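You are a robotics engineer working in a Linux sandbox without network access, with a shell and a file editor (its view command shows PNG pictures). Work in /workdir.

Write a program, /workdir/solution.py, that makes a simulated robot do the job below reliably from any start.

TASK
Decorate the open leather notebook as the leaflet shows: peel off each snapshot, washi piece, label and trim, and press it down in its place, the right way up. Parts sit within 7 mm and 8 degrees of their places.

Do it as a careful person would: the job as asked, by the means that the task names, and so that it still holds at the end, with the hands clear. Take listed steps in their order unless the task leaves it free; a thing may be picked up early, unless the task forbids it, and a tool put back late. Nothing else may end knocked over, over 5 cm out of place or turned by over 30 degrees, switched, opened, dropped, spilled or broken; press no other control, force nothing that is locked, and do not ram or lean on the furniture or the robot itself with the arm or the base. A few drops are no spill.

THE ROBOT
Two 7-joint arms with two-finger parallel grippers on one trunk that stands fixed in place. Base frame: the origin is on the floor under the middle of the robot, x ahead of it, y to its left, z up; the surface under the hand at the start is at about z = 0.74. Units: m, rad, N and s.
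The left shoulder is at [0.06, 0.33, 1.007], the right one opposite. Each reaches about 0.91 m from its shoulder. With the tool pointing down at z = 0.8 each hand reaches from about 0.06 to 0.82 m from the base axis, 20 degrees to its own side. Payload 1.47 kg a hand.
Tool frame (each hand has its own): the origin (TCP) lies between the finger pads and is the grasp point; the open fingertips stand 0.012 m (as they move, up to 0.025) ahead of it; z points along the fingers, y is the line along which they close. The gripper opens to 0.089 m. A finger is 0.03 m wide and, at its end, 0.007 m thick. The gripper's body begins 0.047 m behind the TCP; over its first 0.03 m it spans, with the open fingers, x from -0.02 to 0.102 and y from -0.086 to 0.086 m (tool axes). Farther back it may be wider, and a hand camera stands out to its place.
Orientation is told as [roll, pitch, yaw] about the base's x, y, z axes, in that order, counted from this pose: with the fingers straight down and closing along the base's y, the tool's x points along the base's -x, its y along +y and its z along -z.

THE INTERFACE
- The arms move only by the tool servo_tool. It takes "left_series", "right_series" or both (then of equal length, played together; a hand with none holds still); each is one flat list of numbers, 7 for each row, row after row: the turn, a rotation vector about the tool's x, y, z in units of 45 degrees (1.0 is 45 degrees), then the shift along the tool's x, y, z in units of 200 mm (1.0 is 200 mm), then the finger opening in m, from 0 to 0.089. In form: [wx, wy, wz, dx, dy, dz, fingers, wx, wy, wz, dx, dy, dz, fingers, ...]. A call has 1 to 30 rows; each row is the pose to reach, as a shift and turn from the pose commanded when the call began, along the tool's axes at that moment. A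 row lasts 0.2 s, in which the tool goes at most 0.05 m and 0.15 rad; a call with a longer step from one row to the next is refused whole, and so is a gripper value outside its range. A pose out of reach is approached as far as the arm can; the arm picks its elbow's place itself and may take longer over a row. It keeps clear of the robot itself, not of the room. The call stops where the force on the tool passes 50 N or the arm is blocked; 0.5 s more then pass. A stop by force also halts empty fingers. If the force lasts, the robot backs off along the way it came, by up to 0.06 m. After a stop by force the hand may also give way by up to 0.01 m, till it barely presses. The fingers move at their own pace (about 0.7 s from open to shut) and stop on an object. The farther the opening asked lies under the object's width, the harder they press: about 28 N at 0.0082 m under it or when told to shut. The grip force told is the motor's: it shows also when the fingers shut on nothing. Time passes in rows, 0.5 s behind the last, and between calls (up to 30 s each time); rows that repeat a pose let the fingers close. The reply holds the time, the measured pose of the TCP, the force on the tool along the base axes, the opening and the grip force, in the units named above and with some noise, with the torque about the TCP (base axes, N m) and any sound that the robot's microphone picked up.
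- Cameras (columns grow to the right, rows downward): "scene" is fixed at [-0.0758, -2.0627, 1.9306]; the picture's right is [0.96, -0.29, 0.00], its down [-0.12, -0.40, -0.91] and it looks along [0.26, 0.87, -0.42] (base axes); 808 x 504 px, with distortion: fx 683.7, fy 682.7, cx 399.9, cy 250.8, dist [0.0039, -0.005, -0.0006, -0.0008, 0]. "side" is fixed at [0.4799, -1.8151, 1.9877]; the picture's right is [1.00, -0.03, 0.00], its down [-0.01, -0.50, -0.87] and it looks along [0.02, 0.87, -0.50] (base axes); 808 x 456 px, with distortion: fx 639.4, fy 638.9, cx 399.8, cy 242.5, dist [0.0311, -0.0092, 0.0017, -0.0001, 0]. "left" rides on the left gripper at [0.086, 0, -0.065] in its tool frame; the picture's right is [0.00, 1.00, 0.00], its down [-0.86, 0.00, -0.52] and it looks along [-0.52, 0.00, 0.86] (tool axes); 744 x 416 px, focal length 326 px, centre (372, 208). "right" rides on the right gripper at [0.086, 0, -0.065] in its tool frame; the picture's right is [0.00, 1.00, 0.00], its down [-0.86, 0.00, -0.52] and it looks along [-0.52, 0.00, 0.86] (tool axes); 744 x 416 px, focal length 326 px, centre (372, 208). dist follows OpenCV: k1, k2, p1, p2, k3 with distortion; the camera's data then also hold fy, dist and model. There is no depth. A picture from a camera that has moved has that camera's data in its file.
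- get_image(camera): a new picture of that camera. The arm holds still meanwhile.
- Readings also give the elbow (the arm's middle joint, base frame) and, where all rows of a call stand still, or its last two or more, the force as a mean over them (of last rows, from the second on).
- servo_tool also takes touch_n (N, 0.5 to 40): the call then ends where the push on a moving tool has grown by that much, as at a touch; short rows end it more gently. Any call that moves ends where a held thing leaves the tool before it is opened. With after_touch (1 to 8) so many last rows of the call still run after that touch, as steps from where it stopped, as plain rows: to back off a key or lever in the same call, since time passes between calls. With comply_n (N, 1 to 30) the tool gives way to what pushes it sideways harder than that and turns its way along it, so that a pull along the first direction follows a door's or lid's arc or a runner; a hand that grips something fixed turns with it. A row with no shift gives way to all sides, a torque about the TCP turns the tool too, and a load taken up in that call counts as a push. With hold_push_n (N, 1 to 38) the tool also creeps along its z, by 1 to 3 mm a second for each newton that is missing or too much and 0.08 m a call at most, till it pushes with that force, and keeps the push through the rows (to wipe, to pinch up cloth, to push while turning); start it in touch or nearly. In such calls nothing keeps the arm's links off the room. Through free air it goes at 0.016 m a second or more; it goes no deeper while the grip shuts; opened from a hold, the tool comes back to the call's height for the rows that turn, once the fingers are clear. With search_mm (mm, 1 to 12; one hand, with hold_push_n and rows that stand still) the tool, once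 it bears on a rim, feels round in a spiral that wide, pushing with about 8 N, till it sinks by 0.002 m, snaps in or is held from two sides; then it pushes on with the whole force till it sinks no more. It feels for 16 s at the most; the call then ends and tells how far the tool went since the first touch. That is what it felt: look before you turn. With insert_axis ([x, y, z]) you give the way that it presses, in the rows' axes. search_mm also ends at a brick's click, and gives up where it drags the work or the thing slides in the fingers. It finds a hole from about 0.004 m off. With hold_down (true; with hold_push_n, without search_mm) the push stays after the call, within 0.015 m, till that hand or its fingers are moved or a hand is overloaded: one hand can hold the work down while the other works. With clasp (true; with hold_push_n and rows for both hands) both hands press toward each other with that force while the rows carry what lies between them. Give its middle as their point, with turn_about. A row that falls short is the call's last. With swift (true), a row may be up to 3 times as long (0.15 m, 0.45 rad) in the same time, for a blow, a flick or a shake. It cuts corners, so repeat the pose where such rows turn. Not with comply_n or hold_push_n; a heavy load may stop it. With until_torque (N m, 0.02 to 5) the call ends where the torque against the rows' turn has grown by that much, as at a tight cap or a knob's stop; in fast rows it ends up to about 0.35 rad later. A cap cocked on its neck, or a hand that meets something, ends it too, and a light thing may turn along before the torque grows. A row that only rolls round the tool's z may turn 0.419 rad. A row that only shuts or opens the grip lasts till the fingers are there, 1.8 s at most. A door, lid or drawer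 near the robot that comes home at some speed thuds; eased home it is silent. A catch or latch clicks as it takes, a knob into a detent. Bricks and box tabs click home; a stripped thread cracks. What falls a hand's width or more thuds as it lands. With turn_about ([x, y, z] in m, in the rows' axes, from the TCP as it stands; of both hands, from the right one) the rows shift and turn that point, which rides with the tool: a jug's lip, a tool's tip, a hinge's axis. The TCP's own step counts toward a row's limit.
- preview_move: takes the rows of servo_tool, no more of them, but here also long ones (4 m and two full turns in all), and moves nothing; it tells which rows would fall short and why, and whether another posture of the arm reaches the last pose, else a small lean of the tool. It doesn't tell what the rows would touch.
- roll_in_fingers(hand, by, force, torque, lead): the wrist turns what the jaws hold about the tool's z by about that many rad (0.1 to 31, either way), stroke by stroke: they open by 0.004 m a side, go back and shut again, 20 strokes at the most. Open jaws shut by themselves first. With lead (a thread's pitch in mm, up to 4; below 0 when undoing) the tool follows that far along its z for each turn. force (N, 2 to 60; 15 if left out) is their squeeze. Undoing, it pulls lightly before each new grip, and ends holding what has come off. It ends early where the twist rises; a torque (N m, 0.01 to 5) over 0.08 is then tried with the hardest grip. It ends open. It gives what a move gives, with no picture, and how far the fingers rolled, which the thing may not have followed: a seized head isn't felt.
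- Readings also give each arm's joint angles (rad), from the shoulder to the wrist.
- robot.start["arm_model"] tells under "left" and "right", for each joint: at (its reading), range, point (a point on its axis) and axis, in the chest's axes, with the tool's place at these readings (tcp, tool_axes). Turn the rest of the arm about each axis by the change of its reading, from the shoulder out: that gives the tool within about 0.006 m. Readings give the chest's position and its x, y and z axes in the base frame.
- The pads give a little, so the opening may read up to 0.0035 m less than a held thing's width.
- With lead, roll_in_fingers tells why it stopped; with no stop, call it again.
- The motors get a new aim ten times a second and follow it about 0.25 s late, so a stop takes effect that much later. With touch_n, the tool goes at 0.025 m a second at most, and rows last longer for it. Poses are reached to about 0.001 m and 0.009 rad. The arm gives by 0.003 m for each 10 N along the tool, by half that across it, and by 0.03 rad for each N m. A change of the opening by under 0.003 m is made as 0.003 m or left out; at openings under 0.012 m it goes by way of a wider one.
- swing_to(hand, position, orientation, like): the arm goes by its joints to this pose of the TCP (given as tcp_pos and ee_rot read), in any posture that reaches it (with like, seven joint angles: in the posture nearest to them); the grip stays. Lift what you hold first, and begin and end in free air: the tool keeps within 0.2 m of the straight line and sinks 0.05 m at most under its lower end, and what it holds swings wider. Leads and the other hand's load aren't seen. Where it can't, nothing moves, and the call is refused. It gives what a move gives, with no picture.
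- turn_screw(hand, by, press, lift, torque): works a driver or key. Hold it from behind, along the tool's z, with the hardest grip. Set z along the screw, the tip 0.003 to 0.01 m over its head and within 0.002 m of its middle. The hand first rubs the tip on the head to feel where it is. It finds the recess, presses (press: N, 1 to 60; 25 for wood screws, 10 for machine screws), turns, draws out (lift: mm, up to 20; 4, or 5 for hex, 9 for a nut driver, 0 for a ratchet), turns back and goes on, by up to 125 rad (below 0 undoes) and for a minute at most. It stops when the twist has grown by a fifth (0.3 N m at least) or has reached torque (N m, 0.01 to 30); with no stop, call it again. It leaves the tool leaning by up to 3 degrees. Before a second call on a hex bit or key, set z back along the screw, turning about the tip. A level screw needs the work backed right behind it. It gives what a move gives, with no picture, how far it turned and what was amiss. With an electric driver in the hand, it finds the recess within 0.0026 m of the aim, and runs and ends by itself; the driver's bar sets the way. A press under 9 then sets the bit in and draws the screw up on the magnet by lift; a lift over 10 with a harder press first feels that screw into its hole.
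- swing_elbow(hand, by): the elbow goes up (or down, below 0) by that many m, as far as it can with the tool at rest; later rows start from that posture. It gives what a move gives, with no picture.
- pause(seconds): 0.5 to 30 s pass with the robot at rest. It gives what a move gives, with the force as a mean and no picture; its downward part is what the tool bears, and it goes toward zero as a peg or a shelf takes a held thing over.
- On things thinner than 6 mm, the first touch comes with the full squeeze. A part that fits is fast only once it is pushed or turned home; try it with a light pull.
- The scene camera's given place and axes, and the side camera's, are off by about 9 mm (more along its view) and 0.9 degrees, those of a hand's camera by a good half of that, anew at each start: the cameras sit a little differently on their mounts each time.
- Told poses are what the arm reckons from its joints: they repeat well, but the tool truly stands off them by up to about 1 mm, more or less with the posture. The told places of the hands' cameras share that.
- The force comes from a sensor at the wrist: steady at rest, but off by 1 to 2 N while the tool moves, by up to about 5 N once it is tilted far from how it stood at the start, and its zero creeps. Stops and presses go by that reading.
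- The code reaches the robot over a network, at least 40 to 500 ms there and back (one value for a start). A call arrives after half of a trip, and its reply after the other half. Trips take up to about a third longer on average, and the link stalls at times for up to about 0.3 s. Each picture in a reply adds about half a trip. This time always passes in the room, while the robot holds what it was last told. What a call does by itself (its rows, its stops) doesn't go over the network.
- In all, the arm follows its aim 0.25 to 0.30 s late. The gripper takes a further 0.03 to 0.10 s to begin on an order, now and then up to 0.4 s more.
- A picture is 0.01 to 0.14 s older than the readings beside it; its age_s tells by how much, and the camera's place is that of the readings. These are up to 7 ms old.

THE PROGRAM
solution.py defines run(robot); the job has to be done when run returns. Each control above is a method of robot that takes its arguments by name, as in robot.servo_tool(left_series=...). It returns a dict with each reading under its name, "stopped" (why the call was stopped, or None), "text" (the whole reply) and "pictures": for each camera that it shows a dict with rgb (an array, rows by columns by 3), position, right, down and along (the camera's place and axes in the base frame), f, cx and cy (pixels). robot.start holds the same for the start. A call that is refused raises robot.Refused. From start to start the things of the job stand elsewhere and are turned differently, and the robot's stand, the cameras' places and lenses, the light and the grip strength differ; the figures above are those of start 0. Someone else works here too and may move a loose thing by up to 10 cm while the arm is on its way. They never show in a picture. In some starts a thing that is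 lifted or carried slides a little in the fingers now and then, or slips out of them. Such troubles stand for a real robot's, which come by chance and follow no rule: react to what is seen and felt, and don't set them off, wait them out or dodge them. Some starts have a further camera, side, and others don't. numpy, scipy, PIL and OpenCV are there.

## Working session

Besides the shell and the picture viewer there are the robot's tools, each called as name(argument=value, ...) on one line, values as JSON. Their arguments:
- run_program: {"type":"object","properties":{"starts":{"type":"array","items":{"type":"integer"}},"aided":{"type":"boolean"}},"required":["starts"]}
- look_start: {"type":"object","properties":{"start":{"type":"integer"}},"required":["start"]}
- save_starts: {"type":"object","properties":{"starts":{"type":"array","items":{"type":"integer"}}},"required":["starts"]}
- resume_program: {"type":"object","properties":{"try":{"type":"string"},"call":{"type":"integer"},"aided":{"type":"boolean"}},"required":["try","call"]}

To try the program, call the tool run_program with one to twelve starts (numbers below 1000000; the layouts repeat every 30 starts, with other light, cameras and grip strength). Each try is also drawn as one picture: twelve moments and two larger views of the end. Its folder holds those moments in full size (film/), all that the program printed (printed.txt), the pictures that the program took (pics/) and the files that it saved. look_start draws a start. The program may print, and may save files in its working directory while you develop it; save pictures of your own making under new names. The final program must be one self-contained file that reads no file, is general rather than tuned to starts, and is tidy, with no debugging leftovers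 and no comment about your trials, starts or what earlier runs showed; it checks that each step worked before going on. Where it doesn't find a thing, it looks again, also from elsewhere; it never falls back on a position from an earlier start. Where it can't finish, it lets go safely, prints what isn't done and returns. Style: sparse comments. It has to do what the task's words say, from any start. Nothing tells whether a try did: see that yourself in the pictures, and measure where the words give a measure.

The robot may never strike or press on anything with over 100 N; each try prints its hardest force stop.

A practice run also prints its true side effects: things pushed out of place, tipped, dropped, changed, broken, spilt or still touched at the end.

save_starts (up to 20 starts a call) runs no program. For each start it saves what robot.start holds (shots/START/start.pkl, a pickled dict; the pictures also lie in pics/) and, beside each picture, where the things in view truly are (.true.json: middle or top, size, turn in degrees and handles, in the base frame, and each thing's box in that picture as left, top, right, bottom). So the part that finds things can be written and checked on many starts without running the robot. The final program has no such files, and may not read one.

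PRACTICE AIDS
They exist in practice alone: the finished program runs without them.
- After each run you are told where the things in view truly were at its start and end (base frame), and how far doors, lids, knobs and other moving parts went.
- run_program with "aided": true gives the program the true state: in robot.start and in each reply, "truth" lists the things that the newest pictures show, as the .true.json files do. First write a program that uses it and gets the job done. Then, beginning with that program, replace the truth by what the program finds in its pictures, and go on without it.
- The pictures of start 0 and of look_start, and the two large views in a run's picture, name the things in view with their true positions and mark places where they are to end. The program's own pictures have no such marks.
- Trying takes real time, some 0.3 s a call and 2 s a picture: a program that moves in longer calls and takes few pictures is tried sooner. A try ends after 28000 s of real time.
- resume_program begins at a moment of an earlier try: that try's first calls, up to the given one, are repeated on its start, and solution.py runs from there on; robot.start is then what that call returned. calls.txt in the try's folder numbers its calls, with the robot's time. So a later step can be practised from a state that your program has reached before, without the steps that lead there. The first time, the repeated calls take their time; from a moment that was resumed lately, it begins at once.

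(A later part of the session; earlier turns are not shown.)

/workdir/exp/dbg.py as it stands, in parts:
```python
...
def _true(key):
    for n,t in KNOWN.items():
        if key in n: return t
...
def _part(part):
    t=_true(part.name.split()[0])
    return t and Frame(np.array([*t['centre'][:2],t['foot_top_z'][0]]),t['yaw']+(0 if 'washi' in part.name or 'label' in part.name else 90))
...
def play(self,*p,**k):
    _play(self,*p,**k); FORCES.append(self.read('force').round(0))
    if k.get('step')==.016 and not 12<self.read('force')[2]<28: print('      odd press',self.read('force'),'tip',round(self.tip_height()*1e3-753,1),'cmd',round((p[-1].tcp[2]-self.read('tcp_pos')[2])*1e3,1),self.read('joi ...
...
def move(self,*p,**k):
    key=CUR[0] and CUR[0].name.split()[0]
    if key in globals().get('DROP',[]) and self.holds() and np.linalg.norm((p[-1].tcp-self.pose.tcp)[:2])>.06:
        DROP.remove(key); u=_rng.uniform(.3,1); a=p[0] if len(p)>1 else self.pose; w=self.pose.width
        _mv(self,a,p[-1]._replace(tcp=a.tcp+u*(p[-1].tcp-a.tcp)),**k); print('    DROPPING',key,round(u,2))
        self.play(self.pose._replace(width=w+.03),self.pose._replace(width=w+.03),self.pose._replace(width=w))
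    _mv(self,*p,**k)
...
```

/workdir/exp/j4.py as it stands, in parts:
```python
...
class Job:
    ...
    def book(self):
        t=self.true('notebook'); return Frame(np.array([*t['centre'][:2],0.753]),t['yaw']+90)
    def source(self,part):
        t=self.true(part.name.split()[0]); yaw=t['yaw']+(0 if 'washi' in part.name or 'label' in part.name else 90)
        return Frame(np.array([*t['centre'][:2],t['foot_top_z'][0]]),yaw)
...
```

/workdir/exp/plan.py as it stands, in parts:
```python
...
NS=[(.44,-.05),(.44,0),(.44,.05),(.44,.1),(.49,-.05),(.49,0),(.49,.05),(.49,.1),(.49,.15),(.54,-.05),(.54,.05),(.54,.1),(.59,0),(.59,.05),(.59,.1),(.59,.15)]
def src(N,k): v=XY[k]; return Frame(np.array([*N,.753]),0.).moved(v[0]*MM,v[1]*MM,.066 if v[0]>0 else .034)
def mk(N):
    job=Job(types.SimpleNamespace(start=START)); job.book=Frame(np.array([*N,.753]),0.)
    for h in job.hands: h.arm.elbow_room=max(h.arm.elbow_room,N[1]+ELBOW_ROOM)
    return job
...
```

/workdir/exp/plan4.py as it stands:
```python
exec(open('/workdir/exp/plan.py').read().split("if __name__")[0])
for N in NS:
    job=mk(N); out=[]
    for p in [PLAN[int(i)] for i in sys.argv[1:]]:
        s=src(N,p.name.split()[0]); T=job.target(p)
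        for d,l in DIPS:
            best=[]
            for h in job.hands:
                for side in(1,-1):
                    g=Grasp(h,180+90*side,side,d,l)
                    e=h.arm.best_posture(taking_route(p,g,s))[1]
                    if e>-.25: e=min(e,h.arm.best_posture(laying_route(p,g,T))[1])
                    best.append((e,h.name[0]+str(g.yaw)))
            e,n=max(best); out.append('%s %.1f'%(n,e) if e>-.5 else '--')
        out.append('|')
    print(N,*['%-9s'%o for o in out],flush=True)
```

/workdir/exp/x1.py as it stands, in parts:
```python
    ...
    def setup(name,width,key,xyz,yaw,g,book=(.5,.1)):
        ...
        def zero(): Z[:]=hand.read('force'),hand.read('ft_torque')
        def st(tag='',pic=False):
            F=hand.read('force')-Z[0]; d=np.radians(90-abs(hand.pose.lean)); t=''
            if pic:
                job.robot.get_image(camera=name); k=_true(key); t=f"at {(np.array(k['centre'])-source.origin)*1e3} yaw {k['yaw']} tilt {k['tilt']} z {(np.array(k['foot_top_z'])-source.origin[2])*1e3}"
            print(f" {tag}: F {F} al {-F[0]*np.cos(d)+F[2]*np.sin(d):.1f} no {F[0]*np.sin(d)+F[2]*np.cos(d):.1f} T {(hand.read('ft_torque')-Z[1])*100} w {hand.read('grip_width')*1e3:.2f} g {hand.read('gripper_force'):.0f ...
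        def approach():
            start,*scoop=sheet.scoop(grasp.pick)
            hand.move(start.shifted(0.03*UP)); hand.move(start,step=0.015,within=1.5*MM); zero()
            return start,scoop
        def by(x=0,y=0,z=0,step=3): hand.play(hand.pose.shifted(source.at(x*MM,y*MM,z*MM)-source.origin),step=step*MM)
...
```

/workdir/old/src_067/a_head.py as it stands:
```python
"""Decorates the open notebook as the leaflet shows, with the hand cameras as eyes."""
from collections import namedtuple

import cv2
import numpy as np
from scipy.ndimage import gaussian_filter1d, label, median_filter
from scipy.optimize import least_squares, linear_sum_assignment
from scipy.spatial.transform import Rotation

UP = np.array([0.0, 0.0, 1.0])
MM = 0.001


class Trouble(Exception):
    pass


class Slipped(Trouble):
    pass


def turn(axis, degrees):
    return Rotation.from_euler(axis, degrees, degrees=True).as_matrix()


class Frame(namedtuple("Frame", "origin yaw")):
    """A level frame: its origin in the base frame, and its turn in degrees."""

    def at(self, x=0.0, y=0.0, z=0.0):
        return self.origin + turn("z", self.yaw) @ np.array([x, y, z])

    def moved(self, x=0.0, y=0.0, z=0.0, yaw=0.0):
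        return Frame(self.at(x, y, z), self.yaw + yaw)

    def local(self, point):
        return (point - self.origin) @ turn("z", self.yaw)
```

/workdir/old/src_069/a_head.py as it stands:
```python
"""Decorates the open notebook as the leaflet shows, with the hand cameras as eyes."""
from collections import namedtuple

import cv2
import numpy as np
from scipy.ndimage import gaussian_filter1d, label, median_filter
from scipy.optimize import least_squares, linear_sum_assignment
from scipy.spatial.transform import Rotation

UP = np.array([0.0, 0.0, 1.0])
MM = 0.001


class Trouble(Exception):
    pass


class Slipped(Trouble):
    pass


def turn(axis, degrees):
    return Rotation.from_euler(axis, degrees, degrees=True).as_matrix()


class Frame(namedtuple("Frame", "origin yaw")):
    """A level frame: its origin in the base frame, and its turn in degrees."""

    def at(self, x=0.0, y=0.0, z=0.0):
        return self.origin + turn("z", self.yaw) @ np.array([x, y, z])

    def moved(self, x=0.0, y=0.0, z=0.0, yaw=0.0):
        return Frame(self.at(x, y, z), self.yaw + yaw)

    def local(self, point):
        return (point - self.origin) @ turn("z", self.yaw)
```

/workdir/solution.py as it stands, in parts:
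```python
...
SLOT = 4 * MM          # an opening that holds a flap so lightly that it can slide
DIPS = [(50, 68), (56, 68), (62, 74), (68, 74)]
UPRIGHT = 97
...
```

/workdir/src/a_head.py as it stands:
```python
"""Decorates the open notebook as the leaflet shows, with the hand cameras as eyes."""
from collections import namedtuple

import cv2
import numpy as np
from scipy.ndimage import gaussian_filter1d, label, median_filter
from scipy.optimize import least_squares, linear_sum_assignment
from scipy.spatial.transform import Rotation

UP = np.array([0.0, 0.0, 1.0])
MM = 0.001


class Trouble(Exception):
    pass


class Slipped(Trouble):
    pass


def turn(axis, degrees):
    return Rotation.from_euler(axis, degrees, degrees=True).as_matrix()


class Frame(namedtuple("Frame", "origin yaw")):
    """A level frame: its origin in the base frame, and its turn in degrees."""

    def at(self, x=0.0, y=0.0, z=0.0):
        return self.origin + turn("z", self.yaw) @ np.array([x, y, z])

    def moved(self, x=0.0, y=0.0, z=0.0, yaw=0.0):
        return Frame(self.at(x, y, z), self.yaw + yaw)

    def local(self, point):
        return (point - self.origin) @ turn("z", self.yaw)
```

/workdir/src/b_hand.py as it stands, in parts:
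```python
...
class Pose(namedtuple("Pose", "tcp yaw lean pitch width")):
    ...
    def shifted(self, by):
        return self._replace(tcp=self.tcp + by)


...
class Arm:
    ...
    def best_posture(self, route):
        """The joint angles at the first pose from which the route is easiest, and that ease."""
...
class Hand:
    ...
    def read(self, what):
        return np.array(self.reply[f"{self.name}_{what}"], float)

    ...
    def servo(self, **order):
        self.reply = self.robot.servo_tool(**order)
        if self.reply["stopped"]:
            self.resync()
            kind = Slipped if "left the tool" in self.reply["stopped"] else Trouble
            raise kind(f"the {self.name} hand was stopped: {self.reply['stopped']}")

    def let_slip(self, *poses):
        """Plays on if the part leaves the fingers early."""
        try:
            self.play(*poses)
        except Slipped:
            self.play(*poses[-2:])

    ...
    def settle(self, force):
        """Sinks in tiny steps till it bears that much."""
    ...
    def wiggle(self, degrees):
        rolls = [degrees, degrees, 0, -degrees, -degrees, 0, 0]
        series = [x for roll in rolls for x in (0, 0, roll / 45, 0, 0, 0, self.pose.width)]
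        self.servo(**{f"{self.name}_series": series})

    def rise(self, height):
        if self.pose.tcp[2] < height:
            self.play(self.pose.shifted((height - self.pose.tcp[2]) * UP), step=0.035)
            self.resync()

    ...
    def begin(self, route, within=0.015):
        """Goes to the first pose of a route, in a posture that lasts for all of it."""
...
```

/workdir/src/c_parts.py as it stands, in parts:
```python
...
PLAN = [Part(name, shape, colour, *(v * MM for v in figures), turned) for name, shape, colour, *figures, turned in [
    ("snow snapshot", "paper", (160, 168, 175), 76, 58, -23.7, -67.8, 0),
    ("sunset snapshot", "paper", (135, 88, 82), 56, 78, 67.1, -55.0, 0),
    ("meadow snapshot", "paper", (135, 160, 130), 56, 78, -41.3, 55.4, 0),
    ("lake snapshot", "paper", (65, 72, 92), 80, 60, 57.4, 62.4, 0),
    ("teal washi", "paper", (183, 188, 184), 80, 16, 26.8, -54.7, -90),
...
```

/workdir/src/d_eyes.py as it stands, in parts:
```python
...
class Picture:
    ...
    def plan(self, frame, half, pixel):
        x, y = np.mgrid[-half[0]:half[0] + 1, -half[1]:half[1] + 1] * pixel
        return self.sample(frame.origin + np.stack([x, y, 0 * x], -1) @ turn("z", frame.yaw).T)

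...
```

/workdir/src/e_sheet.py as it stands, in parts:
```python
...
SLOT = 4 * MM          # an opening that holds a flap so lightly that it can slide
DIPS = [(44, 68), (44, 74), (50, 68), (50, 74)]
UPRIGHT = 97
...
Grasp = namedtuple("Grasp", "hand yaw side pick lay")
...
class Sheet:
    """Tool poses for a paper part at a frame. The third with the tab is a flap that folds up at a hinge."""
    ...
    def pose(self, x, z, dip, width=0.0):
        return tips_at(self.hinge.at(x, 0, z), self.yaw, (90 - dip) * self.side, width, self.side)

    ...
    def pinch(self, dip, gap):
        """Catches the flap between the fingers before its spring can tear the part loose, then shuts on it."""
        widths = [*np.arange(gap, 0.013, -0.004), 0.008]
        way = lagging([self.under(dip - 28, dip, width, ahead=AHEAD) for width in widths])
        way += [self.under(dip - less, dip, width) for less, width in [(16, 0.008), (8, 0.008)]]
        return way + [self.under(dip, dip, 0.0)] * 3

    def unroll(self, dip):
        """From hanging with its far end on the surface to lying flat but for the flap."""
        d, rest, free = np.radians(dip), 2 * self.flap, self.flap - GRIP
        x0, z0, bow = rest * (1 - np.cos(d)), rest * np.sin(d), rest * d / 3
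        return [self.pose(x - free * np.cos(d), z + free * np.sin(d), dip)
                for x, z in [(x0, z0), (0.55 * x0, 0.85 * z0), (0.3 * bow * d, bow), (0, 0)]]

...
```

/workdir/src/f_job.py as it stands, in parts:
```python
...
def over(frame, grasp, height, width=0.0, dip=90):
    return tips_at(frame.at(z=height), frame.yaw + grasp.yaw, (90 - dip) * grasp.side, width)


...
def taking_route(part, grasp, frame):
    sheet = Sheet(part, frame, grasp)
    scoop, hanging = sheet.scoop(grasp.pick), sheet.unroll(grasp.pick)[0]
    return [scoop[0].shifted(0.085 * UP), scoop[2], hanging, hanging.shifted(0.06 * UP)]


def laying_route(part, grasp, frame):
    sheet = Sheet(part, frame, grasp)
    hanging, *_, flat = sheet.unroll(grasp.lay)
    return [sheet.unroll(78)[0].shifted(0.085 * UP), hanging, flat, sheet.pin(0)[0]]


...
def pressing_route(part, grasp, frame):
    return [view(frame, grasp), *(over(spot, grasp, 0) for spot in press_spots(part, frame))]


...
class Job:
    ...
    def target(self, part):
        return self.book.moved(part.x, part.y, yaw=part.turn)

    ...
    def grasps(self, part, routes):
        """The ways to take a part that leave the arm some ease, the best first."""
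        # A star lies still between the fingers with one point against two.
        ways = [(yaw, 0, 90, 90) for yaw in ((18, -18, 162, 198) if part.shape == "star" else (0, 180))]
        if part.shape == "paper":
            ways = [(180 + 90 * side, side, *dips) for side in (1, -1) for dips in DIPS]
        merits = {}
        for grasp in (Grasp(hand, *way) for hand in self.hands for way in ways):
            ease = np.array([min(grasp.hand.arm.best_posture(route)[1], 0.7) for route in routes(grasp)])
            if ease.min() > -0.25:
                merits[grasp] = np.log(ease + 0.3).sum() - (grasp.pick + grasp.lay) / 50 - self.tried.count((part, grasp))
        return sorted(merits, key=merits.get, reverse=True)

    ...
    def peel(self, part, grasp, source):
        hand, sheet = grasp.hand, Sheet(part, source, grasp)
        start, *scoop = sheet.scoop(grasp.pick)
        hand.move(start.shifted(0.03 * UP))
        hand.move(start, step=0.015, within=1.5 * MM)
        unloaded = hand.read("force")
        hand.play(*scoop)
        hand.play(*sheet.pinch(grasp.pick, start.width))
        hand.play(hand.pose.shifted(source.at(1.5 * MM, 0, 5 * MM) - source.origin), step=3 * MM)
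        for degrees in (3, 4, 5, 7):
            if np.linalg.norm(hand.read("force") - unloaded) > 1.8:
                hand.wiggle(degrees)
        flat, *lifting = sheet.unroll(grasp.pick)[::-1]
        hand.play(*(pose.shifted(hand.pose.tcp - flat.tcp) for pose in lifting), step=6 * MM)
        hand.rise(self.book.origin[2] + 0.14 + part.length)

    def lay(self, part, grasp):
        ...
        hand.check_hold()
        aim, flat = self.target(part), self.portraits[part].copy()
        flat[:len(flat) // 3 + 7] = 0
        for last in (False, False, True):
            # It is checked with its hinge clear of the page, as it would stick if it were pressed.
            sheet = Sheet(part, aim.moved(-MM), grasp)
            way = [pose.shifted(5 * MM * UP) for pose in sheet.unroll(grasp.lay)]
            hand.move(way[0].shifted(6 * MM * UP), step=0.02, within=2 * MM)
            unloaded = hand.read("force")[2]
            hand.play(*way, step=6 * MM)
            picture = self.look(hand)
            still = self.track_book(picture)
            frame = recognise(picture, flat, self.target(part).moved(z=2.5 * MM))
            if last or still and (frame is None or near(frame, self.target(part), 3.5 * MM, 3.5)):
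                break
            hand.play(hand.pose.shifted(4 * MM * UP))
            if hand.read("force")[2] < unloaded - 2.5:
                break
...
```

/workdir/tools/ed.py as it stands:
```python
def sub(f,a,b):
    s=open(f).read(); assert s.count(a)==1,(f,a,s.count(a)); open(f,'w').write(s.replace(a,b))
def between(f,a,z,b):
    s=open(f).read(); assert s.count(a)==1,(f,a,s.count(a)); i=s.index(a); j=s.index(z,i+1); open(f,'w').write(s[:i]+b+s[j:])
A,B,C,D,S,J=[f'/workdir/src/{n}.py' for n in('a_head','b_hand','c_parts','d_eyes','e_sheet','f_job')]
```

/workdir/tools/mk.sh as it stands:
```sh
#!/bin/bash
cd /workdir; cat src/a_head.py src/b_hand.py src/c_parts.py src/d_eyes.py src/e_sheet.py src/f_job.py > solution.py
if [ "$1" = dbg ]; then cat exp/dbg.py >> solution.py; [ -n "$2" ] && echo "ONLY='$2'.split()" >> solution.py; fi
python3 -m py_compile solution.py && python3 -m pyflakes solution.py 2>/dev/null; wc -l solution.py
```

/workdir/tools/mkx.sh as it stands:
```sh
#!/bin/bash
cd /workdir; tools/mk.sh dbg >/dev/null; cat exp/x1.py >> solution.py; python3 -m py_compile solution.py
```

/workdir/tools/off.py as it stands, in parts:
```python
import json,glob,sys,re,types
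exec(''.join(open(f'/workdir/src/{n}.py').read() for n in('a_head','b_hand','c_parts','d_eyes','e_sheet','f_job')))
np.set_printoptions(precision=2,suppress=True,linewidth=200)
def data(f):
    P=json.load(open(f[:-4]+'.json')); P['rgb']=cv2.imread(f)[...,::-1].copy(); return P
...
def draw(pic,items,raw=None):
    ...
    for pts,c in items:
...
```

```bash
cd /workdir && tools/mkx.sh && cat > exp/queue.txt <<'E'
# pick at 44, drop on page, push by the edges
setup('left',.06,'sunset',(585.5,-91.3,819.4),.6,(270,1,44,68),book=(.538,.099))
hand.begin(taking_route(part,grasp,source))
start,scoop=approach()
hand.play(*scoop); hand.play(*sheet.pinch(dip,start.width)); st('shut',1)
by(1.5,0,4); st('up'); hand.wiggle(3); st('wig',1)
flat,*lifting=sheet.unroll(dip)[::-1]
hand.play(*(pose.shifted(hand.pose.tcp-flat.tcp) for pose in lifting),step=6*MM); hand.rise(.95); st('lifted',1)
goal=job.book.moved(.04,.03)
hand.begin(laying_route(part,grasp,goal)); st('over',1)
hand.move(Sheet(part,goal,grasp).unroll(68)[0].shifted(.02*UP)); hand.let_slip(*[hand.pose._replace(width=.03)]*3); hand.rise(.87); st('dropped',1)
f=_part(part); f=Frame(np.r_[f.origin[:2],.7534],f.yaw); print(f)
g=Grasp(hand,180,0,90,90)
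hand.begin([over(f,g,.08,.085),over(f,g,0,.085)]); hand.move(over(f,g,.01,.085),within=1.5*MM); zero(); hand.play(over(f,g,.002,.085)); hand.settle(2); st('down',1)
by(y=15,step=2); st('pushed y',1)
hand.play(hand.pose._replace(yaw=hand.pose.yaw+10)); st('turned',1)
by(z=-.6); by(y=-15,step=2); st('pushed back harder',1)
hand.rise(.87); st('end',1)
E
```

```text
(no output)
```

resume_program(try="069_start31", call=85, aided=true)

```text
start 31: the program ran to its end; ended at 222 s after 41 calls; force stops 0; side effects: none; picture: runs/075_start31/film.png
truly, at the start (base frame, m): small lake snapshot middle [0.598, 0.397, 0.819], turned -90.0 degrees; small meadow snapshot middle [0.586, 0.292, 0.819], turned -90.0 degrees; small sunset snapshot middle [0.586, -0.092, 0.819], turned -90.0 degrees; small snow snapshot middle [0.596, -0.197, 0.819], turned -90.0 degrees; long beige washi piece middle [0.448, 0.315, 0.787], turned 0.0 degrees; long teal washi piece middle [0.448, 0.265, 0.787], turned 0.0 degrees; long red washi piece middle [0.448, -0.065, 0.787], turned 0.0 degrees; long blue washi piece middle [0.448, -0.115, 0.787], turned 0.0 degrees; yellow caption label middle [0.585, 0.482, 0.819], turned 0.0 degrees; pink caption label middle [0.585, -0.282, 0.819], turned 0.0 degrees; stick-on wax seal middle [0.437, 0.39, 0.79], turned -90.0 degrees; stick-on gold star middle [0.438, 0.46, 0.79], turned -90.0 degrees; stick-on purple heart middle [0.437, -0.19, 0.79], turned -90.0 degrees; stick-on mint button middle [0.437, -0.26, 0.79], turned -90.0 degrees; sticker project board middle [0.505, 0.1, 0.779], turned -90.0 degrees; open leather notebook middle [0.54, 0.1, 0.75], turned -90.0 degrees
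truly, at the end (base frame, m): small lake snapshot middle [0.599, 0.398, 0.819], turned -90.0 degrees; small meadow snapshot middle [0.588, 0.293, 0.819], turned -90.0 degrees; small sunset snapshot middle [0.53, 0.184, 0.753], turned 120.0 degrees; small snow snapshot middle [0.521, 0.035, 0.753], turned -88.0 degrees; long beige washi piece middle [0.45, 0.315, 0.787], turned 0.0 degrees; long teal washi piece middle [0.45, 0.265, 0.787], turned 0.0 degrees; long red washi piece middle [0.453, -0.065, 0.787], turned 0.0 degrees; long blue washi piece middle [0.454, -0.115, 0.787], turned 0.0 degrees; yellow caption label middle [0.586, 0.483, 0.819], turned 0.0 degrees; pink caption label middle [0.592, -0.281, 0.819], turned 0.0 degrees; stick-on wax seal middle [0.438, 0.39, 0.79], turned -90.0 degrees; stick-on gold star middle [0.439, 0.46, 0.79], turned -90.0 degrees; stick-on purple heart middle [0.443, -0.19, 0.79], turned -90.0 degrees; stick-on mint button middle [0.444, -0.26, 0.79], turned -90.0 degrees; open leather notebook middle [0.541, 0.103, 0.75], turned -88.0 degrees; sticker project board middle [0.509, 0.101, 0.779], turned -90.0 degrees
# pick at 44, drop on page, push by the edges
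 shut: F [-1. 0.3 0.] al 0.7 no -0.7 T [15. 5. -3.] w 0.30 g 24 lag [0.3 0.3 -0.6] at [3.5 -0.7 6.6] yaw -90.0 tilt 0 z [-0.4 13.6]
 up: F [-1.6 -0.3 -7.4] al -4.0 no -6.4 T [7. 22. -3.] w 0.30 g 23 lag [1.4 0.4 3.] 
    wiggle 3 [-3.7 -0.3 -8.4]
 wig: F [-3.3 -0.3 -8.1] al -3.3 no -8.1 T [7. 36. -10.] w 0.30 g 24 lag [1. 0.3 2.9] at [3.5 -0.7 6.6] yaw -90.0 tilt 0 z [-0.4 13.6]
 lifted: F [-0.3 -0.3 0.2] al 0.4 no -0.1 T [3. 1. 3.] w 0.30 g 24 lag [0. 0. 0.] at [12.5 0.3 102.6] yaw -90.0 tilt 33 z [84.6 120.6]
 over: F [0.6 0.2 0.] al -0.1 no 0.6 T [-1. 9. 1.] w 0.30 g 24 lag [0. 0. 0.] at [18.5 220.3 44.6] yaw -90.0 tilt 69 z [17.6 71.6]
 dropped: F [0.7 0.1 0.2] al -0.1 no 0.7 T [-1. 11. 0.] w 29.90 g 0 lag [0. 0. 0.] at [-10.5 219.3 0.6] yaw -91.0 tilt 91 z [-27.4 29.6]
Frame(origin=array([0.6, 0.1, 0.8]), yaw=-1.0)
      settle [ 0.2 -0.1  2.2] tip 754.0
 down: F [0. 0. 2.6] al 2.6 no 0.0 T [8. 6. 0.] w 85.30 g 1 lag [0.6 0.9 -0.9] at [-47.5 274.3 -66.4] yaw 113.0 tilt 180 z [-66.4 -65.4]
 pushed y: F [0.2 -0.9 2.1] al 2.1 no 0.2 T [1. 2. 0.] w 85.30 g 0 lag [0.2 0.8 -0.1] at [-47.5 284.3 -66.4] yaw 114.0 tilt 180 z [-66.4 -66.4]
 turned: F [1.1 -0.1 2.8] al 2.8 no 1.1 T [12. 11. -3.] w 85.30 g 0 lag [0. 0.8 -0.5] at [-55.5 280.3 -66.4] yaw 120.0 tilt 180 z [-66.4 -66.4]
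 pushed back harder: F [-0.1 4. 3.6] al 3.6 no -0.1 T [13. 7. -1.] w 86.00 g 3 lag [-0.3 -3.1 -0.9] at [-54.5 276.3 -66.4] yaw 120.0 tilt 180 z [-66.4 -65.4]
 end: F [0.2 0.3 0.] al -0.0 no 0.2 T [-3. 4. 0.] w 84.70 g 0 lag [0. 0. 0.] at [-55.5 275.3 -66.4] yaw 120.0 tilt 180 z [-66.4 -65.4]
```

```bash
cd /workdir && grep -h -A7 "^\[.*sunset snapshot [lr]" runs/069_start3[39]/printed.txt | sed 's/  */ /g; s/\[ /[/g; s/ \]/]/g' | grep "wiggle\|peel\|snapshot [lr]" | cut -c1-120; cat > exp/queue.txt <<'E'
# 44, lift in steps
setup('left',.06,'sunset',(585.5,-91.3,819.4),.6,(270,1,44,68),book=(.538,.099))
def bd():
    k=_true('board'); p=_true('pink'); print('     board',k['centre'],k['yaw'],k['tilt'],k['foot_top_z'],'pink',p['centre'])
def roll(deg,axis=(0,0,1),hold=2):
    hand.servo(left_series=[*(np.array(axis)*deg/45),0,0,0,0.]*hold); hand.pose=hand.pose
hand.begin(taking_route(part,grasp,source))
start,scoop=approach()
hand.play(*scoop); hand.play(*sheet.pinch(dip,start.width)); st('shut',1); bd()
for k in range(7):
    by(z=1); st(f'up{k+1}',k in (4,6))
    if k in (4,6): bd()
for r in (2,-4,5,-6,7,-4):
    roll(r); st(f'roll{r}',1)
bd()
E
```

```text
[179s #89] sunset snapshot left 270 1 62 74
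 wiggle 3 [-4.5 -0.5 -3.5]
 wiggle 4 [-6. 0.2 -2.1]
 wiggle 5 [-5.8 -0.5 -1.9]
 wiggle 7 [-0.2 -0.4 0.6]
 [205s #102] peel w 0.3 q [1.1 0.6 -0.4 1.4 -0.1 0.8 2.5] -3,-1,-5
[312s #142] sunset snapshot left 90 -1 62 74
[343s #158] lake snapshot left 90 -1 62 74
 [361s #166] peel w 0.3 q [-0.2 -0.1 0.2 2.3 0.1 0.4 -1.7] 
[177s #88] sunset snapshot left 270 1 62 74
 wiggle 3 [-4.3 1. -2.9]
 wiggle 4 [-1.3 0.3 0.5]
 wiggle 5 [-2. -0.1 3.2]
 wiggle 7 [-3. -0.3 3.1]
[282s #130] sunset snapshot left 90 -1 62 74
 wiggle 3 [-3.2 -0.8 -3.5]
 wiggle 4 [-2.4 0.1 -0.3]
 wiggle 5 [-2.1 -0.2 3.9]
[385s #169] sunset snapshot left 270 1 68 74
 wiggle 3 [-3.6 0. -2.5]
 wiggle 4 [-3.8 0.3 -1.2]
 wiggle 5 [-3.2 -0.4 0.9]
 wiggle 7 [-2. 0.1 2.8]
[491s #210] sunset snapshot left 90 -1 68 74
 wiggle 3 [-3.2 0. -2.5]
 wiggle 4 [0.5 -0.5 0.9]
[518s #226] lake snapshot left 270 1 62 74
```

resume_program(try="069_start31", call=85, aided=true)

```text
start 31: the program ran to its end; ended at 203 s after 30 calls; force stops 0; side effects: spread sunset is still touched; picture: runs/076_start31/film.png
truly, at the start (base frame, m): small lake snapshot middle [0.598, 0.397, 0.819], turned -90.0 degrees; small meadow snapshot middle [0.586, 0.292, 0.819], turned -90.0 degrees; small sunset snapshot middle [0.586, -0.092, 0.819], turned -90.0 degrees; small snow snapshot middle [0.596, -0.197, 0.819], turned -90.0 degrees; long beige washi piece middle [0.448, 0.315, 0.787], turned 0.0 degrees; long teal washi piece middle [0.448, 0.265, 0.787], turned 0.0 degrees; long red washi piece middle [0.448, -0.065, 0.787], turned 0.0 degrees; long blue washi piece middle [0.448, -0.115, 0.787], turned 0.0 degrees; yellow caption label middle [0.585, 0.482, 0.819], turned 0.0 degrees; pink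 caption label middle [0.585, -0.282, 0.819], turned 0.0 degrees; stick-on wax seal middle [0.437, 0.39, 0.79], turned -90.0 degrees; stick-on gold star middle [0.438, 0.46, 0.79], turned -90.0 degrees; stick-on purple heart middle [0.437, -0.19, 0.79], turned -90.0 degrees; stick-on mint button middle [0.437, -0.26, 0.79], turned -90.0 degrees; sticker project board middle [0.505, 0.1, 0.779], turned -90.0 degrees; open leather notebook middle [0.54, 0.1, 0.75], turned -90.0 degrees
truly, at the end (base frame, m): small lake snapshot middle [0.598, 0.397, 0.819], turned -90.0 degrees; small meadow snapshot middle [0.585, 0.292, 0.819], turned -90.0 degrees; small sunset snapshot middle [0.589, -0.092, 0.829], turned -90.0 degrees; small snow snapshot middle [0.515, 0.032, 0.753], turned -90.0 degrees; long beige washi piece middle [0.448, 0.315, 0.787], turned 0.0 degrees; long teal washi piece middle [0.447, 0.265, 0.787], turned 0.0 degrees; long red washi piece middle [0.447, -0.065, 0.787], turned 0.0 degrees; long blue washi piece middle [0.447, -0.115, 0.787], turned 0.0 degrees; yellow caption label middle [0.585, 0.482, 0.819], turned 0.0 degrees; pink caption label middle [0.583, -0.282, 0.819], turned 0.0 degrees; stick-on wax seal middle [0.437, 0.39, 0.79], turned -90.0 degrees; stick-on gold star middle [0.438, 0.46, 0.79], turned -90.0 degrees; stick-on purple heart middle [0.435, -0.19, 0.79], turned -90.0 degrees; stick-on mint button middle [0.436, -0.26, 0.79], turned -90.0 degrees; open leather notebook middle [0.537, 0.099, 0.75], turned -90.0 degrees; sticker project board middle [0.504, 0.1, 0.779], turned -90.0 degrees
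# 44, lift in steps
 shut: F [-0.7 0.4 2.1] al 2.0 no 1.0 T [7. -6. 1.] w 0.30 g 24 lag [0.4 0.2 -0.9] at [3.5 -0.7 6.6] yaw -90.0 tilt 0 z [-0.4 12.6]
     board [0.505, 0.1, 0.779] -90.0 0 [0.74, 0.819] pink [0.585, -0.282, 0.819]
 up1: F [1.2 -0.7 0.8] al -0.3 no 1.4 T [6. -5. -17.] w 0.30 g 24 lag [0.4 0.2 0.1] 
 up2: F [1. -0.6 -1.6] al -1.8 no -0.5 T [9. 3. 1.] w 0.30 g 24 lag [0.3 0.2 1.] 
 up3: F [1.1 -1. -4.5] al -3.9 no -2.5 T [13. 9. -4.] w 0.30 g 24 lag [0.2 0.2 1.8] 
 up4: F [1.4 -1.6 -8.4] al -6.8 no -5.1 T [18. 13. -4.] w 0.30 g 24 lag [-0. 0.1 2.6] 
 up5: F [-1.1 -0.3 -9.1] al -5.5 no -7.3 T [8. 27. 5.] w 0.30 g 24 lag [0.1 0.1 3.6] at [3.5 -0.7 6.6] yaw -90.0 tilt 0 z [-0.4 13.6]
     board [0.505, 0.1, 0.779] -90.0 0 [0.74, 0.819] pink [0.585, -0.282, 0.819]
 up6: F [-1.2 -0.1 -10.8] al -6.6 no -8.6 T [9. 33. 13.] w 0.30 g 24 lag [-0. 0.1 4.4] 
 up7: F [-0.1 -0.1 -11.7] al -8.1 no -8.5 T [23. 31. 11.] w 0.30 g 24 lag [0.9 0.3 4.6] at [2.5 -0.7 7.6] yaw -90.0 tilt 0 z [0.6 14.6]
     board [0.504, 0.1, 0.78] -90.0 0 [0.74, 0.82] pink [0.584, -0.282, 0.82]
 roll2: F [0.4 -0.3 0.1] al -0.2 no 0.3 T [3. 1. 5.] w 0.30 g 24 lag [1.3 -0.6 1.9] at [2.5 0.3 8.6] yaw -91.0 tilt 12 z [-0.4 17.6]
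 roll-4: F [-0.2 -0.6 -0.1] al 0.1 no -0.2 T [6. -3. 6.] w 0.30 g 23 lag [0.1 0.3 0.2] at [3.5 0.3 9.6] yaw -88.0 tilt 14 z [-0.4 20.6]
 roll5: F [0. -0.4 0.] al 0.0 no 0.0 T [5. -4. 6.] w 0.30 g 23 lag [0.4 0. 0.8] at [3.5 -0.7 9.6] yaw -92.0 tilt 13 z [-0.4 19.6]
 roll-6: F [-0.1 -0.3 0.4] al 0.3 no 0.2 T [2. 2. 1.] w 0.30 g 23 lag [0.7 0.4 -0.2] at [2.5 0.3 10.6] yaw -88.0 tilt 14 z [-0.4 21.6]
 roll7: F [0.1 -0.7 -0.1] al -0.1 no -0.0 T [5. -2. 5.] w 0.30 g 23 lag [0.4 0.1 0.3] at [3.5 -0.7 9.6] yaw -93.0 tilt 14 z [-0.4 20.6]
 roll-4: F [-0.2 -0.2 0.] al 0.1 no -0.1 T [5. -4. 5.] w 0.30 g 24 lag [0.3 -0.1 -0.] at [3.5 0.3 9.6] yaw -90.0 tilt 16 z [-0.4 19.6]
     board [0.504, 0.1, 0.779] -90.0 0 [0.74, 0.819] pink [0.583, -0.282, 0.819]
```

```bash
cd /workdir && cat > exp/queue.txt <<'E'
# 38, preload ladder with held rolls
setup('left',.06,'sunset',(585.5,-91.3,819.4),.6,(270,1,38,68),book=(.538,.099))
def trial(hand,part,grasp,source):
    sheet=Sheet(part,source,grasp); dip=grasp.pick
    hand.begin(taking_route(part,grasp,source))
    start,*scoop=sheet.scoop(dip)
    hand.move(start.shifted(0.03*UP)); hand.move(start,step=0.015,within=1.5*MM); zero()
    hand.play(*scoop); st('scooped'); hand.play(*sheet.pinch(dip,start.width)); st('shut')
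    def roll(deg): hand.servo(left_series=[0,0,deg/45,0,0,0,0.]*2)
    by(z=2)
    for k in range(5):
        by(z=1); st(f'up{k+3}')
        for r in (3,-6,3):
            roll(r); st(f'  roll{r}')
            if np.linalg.norm(hand.read('force'))<1.5: return
trial(hand,part,grasp,source)
hand.let_slip(*[hand.pose._replace(width=.03)]*3); by(-25,0,25); hand.rise(.93)
part=PLAN[2]; trial(hand,part,Grasp(hand,270,1,44,68),Frame(np.array([.586,.292,.8194]),0.))
E
```

```text
(no output)
```

resume_program(try="069_start31", call=85, aided=true)

```text
start 31: the program ran to its end; ended at 215 s after 25 calls; force stops 0; side effects: spread meadow is still touched; spread sunset is still touched; picture: runs/077_start31/film.png
truly, at the start (base frame, m): small lake snapshot middle [0.598, 0.397, 0.819], turned -90.0 degrees; small meadow snapshot middle [0.586, 0.292, 0.819], turned -90.0 degrees; small sunset snapshot middle [0.586, -0.092, 0.819], turned -90.0 degrees; small snow snapshot middle [0.596, -0.197, 0.819], turned -90.0 degrees; long beige washi piece middle [0.448, 0.315, 0.787], turned 0.0 degrees; long teal washi piece middle [0.448, 0.265, 0.787], turned 0.0 degrees; long red washi piece middle [0.448, -0.065, 0.787], turned 0.0 degrees; long blue washi piece middle [0.448, -0.115, 0.787], turned 0.0 degrees; yellow caption label middle [0.585, 0.482, 0.819], turned 0.0 degrees; pink caption label middle [0.585, -0.282, 0.819], turned 0.0 degrees; stick-on wax seal middle [0.437, 0.39, 0.79], turned -90.0 degrees; stick-on gold star middle [0.438, 0.46, 0.79], turned -90.0 degrees; stick-on purple heart middle [0.437, -0.19, 0.79], turned -90.0 degrees; stick-on mint button middle [0.437, -0.26, 0.79], turned -90.0 degrees;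 sticker project board middle [0.505, 0.1, 0.779], turned -90.0 degrees; open leather notebook middle [0.54, 0.1, 0.75], turned -90.0 degrees
truly, at the end (base frame, m): small lake snapshot middle [0.598, 0.397, 0.819], turned -90.0 degrees; small meadow snapshot middle [0.589, 0.291, 0.828], turned -92.0 degrees; small sunset snapshot middle [0.59, 0.295, 0.831], turned -85.0 degrees; small snow snapshot middle [0.516, 0.032, 0.753], turned -90.0 degrees; long beige washi piece middle [0.448, 0.315, 0.787], turned 0.0 degrees; long teal washi piece middle [0.448, 0.265, 0.787], turned 0.0 degrees; long red washi piece middle [0.448, -0.065, 0.787], turned 0.0 degrees; long blue washi piece middle [0.448, -0.115, 0.787], turned 0.0 degrees; yellow caption label middle [0.585, 0.482, 0.819], turned 0.0 degrees; pink caption label middle [0.585, -0.282, 0.819], turned 0.0 degrees; stick-on wax seal middle [0.437, 0.39, 0.79], turned -90.0 degrees; stick-on gold star middle [0.438, 0.46, 0.79], turned -90.0 degrees; stick-on purple heart middle [0.437, -0.19, 0.79], turned -90.0 degrees; stick-on mint button middle [0.437, -0.26, 0.79], turned -90.0 degrees; open leather notebook middle [0.538, 0.099, 0.75], turned -90.0 degrees; sticker project board middle [0.505, 0.1, 0.779], turned -90.0 degrees
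# 38, preload ladder with held rolls
 scooped: F [0. -0.1 -0.2] al -0.1 no -0.2 T [0. 0. -1.] w 16.30 g 1 lag [-0.2 -0.3 0.] 
 shut: F [-2.4 0.8 0.1] al 2.0 no -1.4 T [4. -6. -40.] w 0.30 g 24 lag [0.2 0.1 -0.7] 
 up3: F [-2.7 0.2 -4.3] al -0.5 no -5.1 T [11. 8. -27.] w 0.30 g 24 lag [0. 0.2 2.] 
 roll3: F [-0.1 0.3 0.5] al 0.4 no 0.3 T [-6. -1. -5.] w 0.30 g 23 lag [0.1 0.4 -0.1] 
 scooped: F [-4.4 0.8 0.9] al 3.8 no -2.4 T [-4. 5. -1.] w 20.40 g 1 lag [0.8 -0.3 -1.] 
 shut: F [0.3 1.4 2.1] al 1.2 no 1.7 T [1. -7. 4.] w 2.00 g 25 lag [0.4 -0.2 -1.3] 
 up3: F [-0.1 0.5 -5.9] al -4.0 no -4.3 T [4. 3. 8.] w 2.00 g 25 lag [0.2 -0.2 1.9] 
    STOP 214.5 stopped in row 2 (left hand): the held thing left the tool; the commanded pose is now the measured one
TROUBLE the left hand was stopped: stopped in row 2 (left hand): the held thing left the tool; the commanded pose is now the measured one
 end: F [-0.5 0.6 -0.2] al 0.2 no -0.5 T [-6. -7. -6.] w 1.70 g 28 lag [0. 0. 0.] at [4.5 385.3 10.6] yaw -85.0 tilt 7 z [0.6 21.6]
```

```bash
cd /workdir && python3 - <<'E'
exec(open('tools/ed.py').read())
sub(C if 'DIPS =' in open(C).read() else S,"DIPS = [(44, 68), (44, 74), (50, 68), (50, 74)]","DIPS = [(38, 68), (38, 74), (44, 68), (44, 74)]")
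sub(B,"rolls = [degrees, degrees, 0, -degrees, -degrees, 0, 0]","rolls = [degrees] * 4 + [-degrees] * 5 + [0] * 2")
between(J,"        hand.play(hand.pose.shifted(source.at(1.5 * MM, 0, 5 * MM)","        flat, *lifting",'''        hand.play(hand.pose.shifted(4.5 * MM * UP), step=2.5 * MM)
        for degrees in (3, 4, 5, 6, None):
            if unloaded - hand.read("force")[2] < 2:
                break
            if not degrees:
                raise Trouble("it does not come off")
            hand.wiggle(degrees)
            hand.play(hand.pose.shifted(1.5 * MM * UP))
''')
sub(J,'''        unloaded = hand.read("force")
        hand.play(*scoop)''','''        unloaded = hand.read("force")[2]
        hand.play(*scoop)''')
E
python3 - <<'E'
import re
s=open('/workdir/exp/plan4.py').read()
open('/workdir/exp/plan8.py','w').write('''exec(open('/workdir/exp/plan.py').read().split("if __name__")[0])
for N in NS[int(sys.argv[1])::2]:
    job=mk(N); out=[]
    for p in PLAN[:10]:
        s=src(N,p.name.split()[0]); T=job.target(p)
        routes=lambda g:[taking_route(p,g,s),laying_route(p,g,T),pressing_route(p,g,T)]
        gs=job.grasps(p,routes)
        out.append(p.name[:2]+':'+('NONE' if not gs else f'{gs[0].hand.name[0].upper()}{gs[0].pick}/{gs[0].lay}'+'(%.1f)'%min(gs[0].hand.arm.best_posture(r)[1] for r in routes(gs[0]))).replace('38/68','').replace('(1.0)',''))
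    print(N,*out,flush=True)
''')
E
tools/mk.sh; (python3 exp/plan8.py 0 > /tmp/a.txt & python3 exp/plan8.py 1 > /tmp/b.txt; wait); sort /tmp/a.txt /tmp/b.txt
```

```text
1066 solution.py
(0.44, -0.05) sn:L(0.5) su:L(0.9) me:L(0.9) la:R te:L(0.7) be:R bl:NONE re:L44/68(0.4) pi:R(0.6) ye:R(0.8)
(0.44, 0) sn:L su:L me:L(0.7) la:R te:R be:R44/68(0.4) bl:L44/68(0.4) re:L(0.9) pi:R44/68(0.5) ye:L(0.3)
(0.44, 0.05) sn:L(0.8) su:L me:R la:R(0.5) te:R44/68(0.4) be:NONE bl:L(0.9) re:L(0.7) pi:L38/74(0.8) ye:L(0.5)
(0.44, 0.1) sn:L(0.8) su:L me:R la:L38/74(0.4) te:NONE be:NONE bl:R(0.7) re:L(0.8) pi:L(0.6) ye:L(0.5)
(0.49, -0.05) sn:R(0.4) su:L(0.9) me:L(0.8) la:R te:R be:R bl:L44/68(0.1) re:L(0.6) pi:R(0.8) ye:L(0.6)
(0.49, 0) sn:L su:L me:L(0.7) la:R te:R be:R(0.6) bl:L(0.6) re:L(0.9) pi:R(0.7) ye:L44/68(0.6)
(0.49, 0.05) sn:L(0.9) su:L me:R la:L(0.6) te:R(0.6) be:R44/74(0.1) bl:L(0.9) re:L(0.9) pi:R(0.6) ye:L(0.6)
(0.49, 0.1) sn:L(0.9) su:L me:R la:L44/68(0.7) te:R44/68(0.1) be:NONE bl:L(0.9) re:L(0.9) pi:L(0.7) ye:L(0.8)
(0.49, 0.15) sn:R(0.9) su:L me:L38/74(0.4) la:L38/74(0.7) te:NONE be:L44/68(-0.2) bl:L(0.7) re:L pi:L(0.8) ye:L(0.7)
(0.54, -0.05) sn:R(0.7) su:R me:L la:L te:L(0.9) be:R bl:L(0.6) re:L(0.7) pi:R ye:L(0.9)
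(0.54, 0.05) sn:L(0.8) su:L me:L(0.8) la:L(0.9) te:R be:R38/74(0.3) bl:L re:L pi:R(0.9) ye:L(0.7)
(0.54, 0.1) sn:L su:L me:R(0.8) la:L(0.9) te:R38/74(0.6) be:L44/68(-0.1) bl:L re:L pi:R ye:L(0.8)
(0.59, 0) sn:R su:R(0.9) me:L la:L te:L(0.7) be:L44/68(0.7) bl:L(0.8) re:L pi:R ye:L
(0.59, 0.05) sn:L(0.8) su:R(0.6) me:L la:L te:L(0.6) be:L44/68(0.5) bl:L re:L pi:R ye:L
(0.59, 0.1) sn:L su:L(0.9) me:L(0.8) la:L te:L44/68(0.5) be:L44/68(0.4) bl:L re:L pi:R ye:L(0.9)
(0.59, 0.15) sn:L su:L me:L(0.7) la:L(0.8) te:L44/68(0.4) be:L44/68(0.3) bl:L re:L pi:L(0.9) ye:L
```

```bash
cd /workdir && python3 - <<'E'
exec(open('tools/ed.py').read())
sub(C if 'DIPS =' in open(C).read() else S,"DIPS = [(38, 68), (38, 74), (44, 68), (44, 74)]","DIPS = [(38, 68), (38, 74), (44, 68), (50, 74), (56, 68), (62, 74)]")
sub(J,"""                merits[grasp] = np.log(ease + 0.3).sum() - (grasp.pick + grasp.lay) / 50 - self.tried.count((part, grasp))""",
"""                # Wide sheets stick hardest, and come off best with the fingers held low.
                merits[grasp] = np.log(ease + 0.3).sum() - grasp.pick * part.width - self.tried.count((part, grasp))""")
E
tools/mk.sh; (python3 exp/plan8.py 0 > /tmp/a.txt & python3 exp/plan8.py 1 > /tmp/b.txt; wait); sort /tmp/a.txt /tmp/b.txt | sed 's/(0\.[6-9])//g'
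```

```text
1067 solution.py
(0.44, -0.05) sn:L(0.5) su:L me:L la:R te:L be:R bl:L62/74 re:L50/74 pi:R38/74 ye:R
(0.44, 0) sn:L su:L me:L la:R te:R be:R50/74 bl:L50/74 re:L pi:R44/68(0.5) ye:L62/74
(0.44, 0.05) sn:L su:L me:R la:R(0.5) te:R50/74 be:R62/74 bl:L re:L pi:L38/74 ye:L(0.5)
(0.44, 0.1) sn:L su:L me:R la:L38/74(0.4) te:R62/74 be:R62/74 bl:L38/74 re:L pi:L ye:L38/74(0.5)
(0.49, -0.05) sn:R38/74(0.5) su:L me:L la:R te:R be:R bl:L50/74 re:L pi:R ye:L
(0.49, 0) sn:L su:L me:L38/74 la:R te:R be:R bl:L re:L pi:R ye:L38/74(0.5)
(0.49, 0.05) sn:L su:L me:R la:L te:R be:R50/74 bl:L re:L pi:R ye:L
(0.49, 0.1) sn:L su:L me:R la:L(0.5) te:R50/74 be:L62/74(-0.2) bl:L re:L pi:L ye:L
(0.49, 0.15) sn:L38/74 su:L me:L38/74(0.4) la:L38/74 te:R62/74 be:L50/74(-0.0) bl:L re:L pi:L ye:L
(0.54, -0.05) sn:R su:R me:L la:L te:L be:R bl:L re:L pi:R ye:L
(0.54, 0.05) sn:L su:L me:L la:L te:R be:R38/74(0.3) bl:L re:L pi:R ye:L
(0.54, 0.1) sn:L su:L me:L38/74 la:L te:R38/74 be:L62/74(0.3) bl:L re:L pi:L38/74 ye:L
(0.59, 0) sn:R su:R me:L la:L te:L be:L44/68 bl:L re:L pi:R ye:L
(0.59, 0.05) sn:L su:R me:L la:L te:R38/74 be:L44/68(0.5) bl:L re:L pi:R ye:L
(0.59, 0.1) sn:L su:L me:L la:L te:L44/68(0.5) be:L62/74 bl:L re:L pi:R ye:L
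(0.59, 0.15) sn:L su:L me:L38/74 la:L te:L62/74 be:L62/74 bl:L re:L pi:L ye:L
```

```bash
cd /workdir && python3 - <<'E'
exec(open('tools/ed.py').read())
sub(C if 'DIPS =' in open(C).read() else S,"(56, 68), (62, 74)]","(56, 68), (62, 74), (68, 74)]")
E
tools/mk.sh dbg; cat tools/score.py
```

```text
1193 solution.py
exec(open('/workdir/tools/shots.py').read())
def evaluate(files,thr=3):
    out=[]; import time
    for f in files:
        p,part,g,t,d=load(f); on=g.origin[2]<.77
        if on and part.shape=='paper':
            L=look.copy()
            if d['kind']=='flat': L[:len(L)//3+7]=0; t=t.moved(-part.length/6*(1-np.cos(np.radians(68))))
            t0=time.time(); r=recognise(p,L,g); dt=time.time()-t0
        else:
            r=pinpoint(p,part,g)
            if part.shape=='paper' and r: look=portray(p,part,r)
        kind=d['kind']+('P' if on else 'S')+part.shape[0]
        e=t.local(r.origin)[:2]*1e3 if r else np.array([99,99]); y=0 if part.shape=='disc' else r.yaw-t.yaw if r else 99
        out.append((kind,*e,y))
        if np.hypot(*e)>thr or abs(y)>2.9: print('  ',f[5:8],f[-7:-4],kind,part.name,e,round(y,1))
    for k in sorted({o[0] for o in out}):
        a=np.array([o[1:] for o in out if o[0]==k]); print(k,len(a),'rms',np.sqrt((a**2).mean(0)))
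    print(dt)
if __name__=='__main__': evaluate(sorted(sum((glob.glob(f'runs/{a}*/shot*.pkl') for a in sys.argv[1:]),[])))
```

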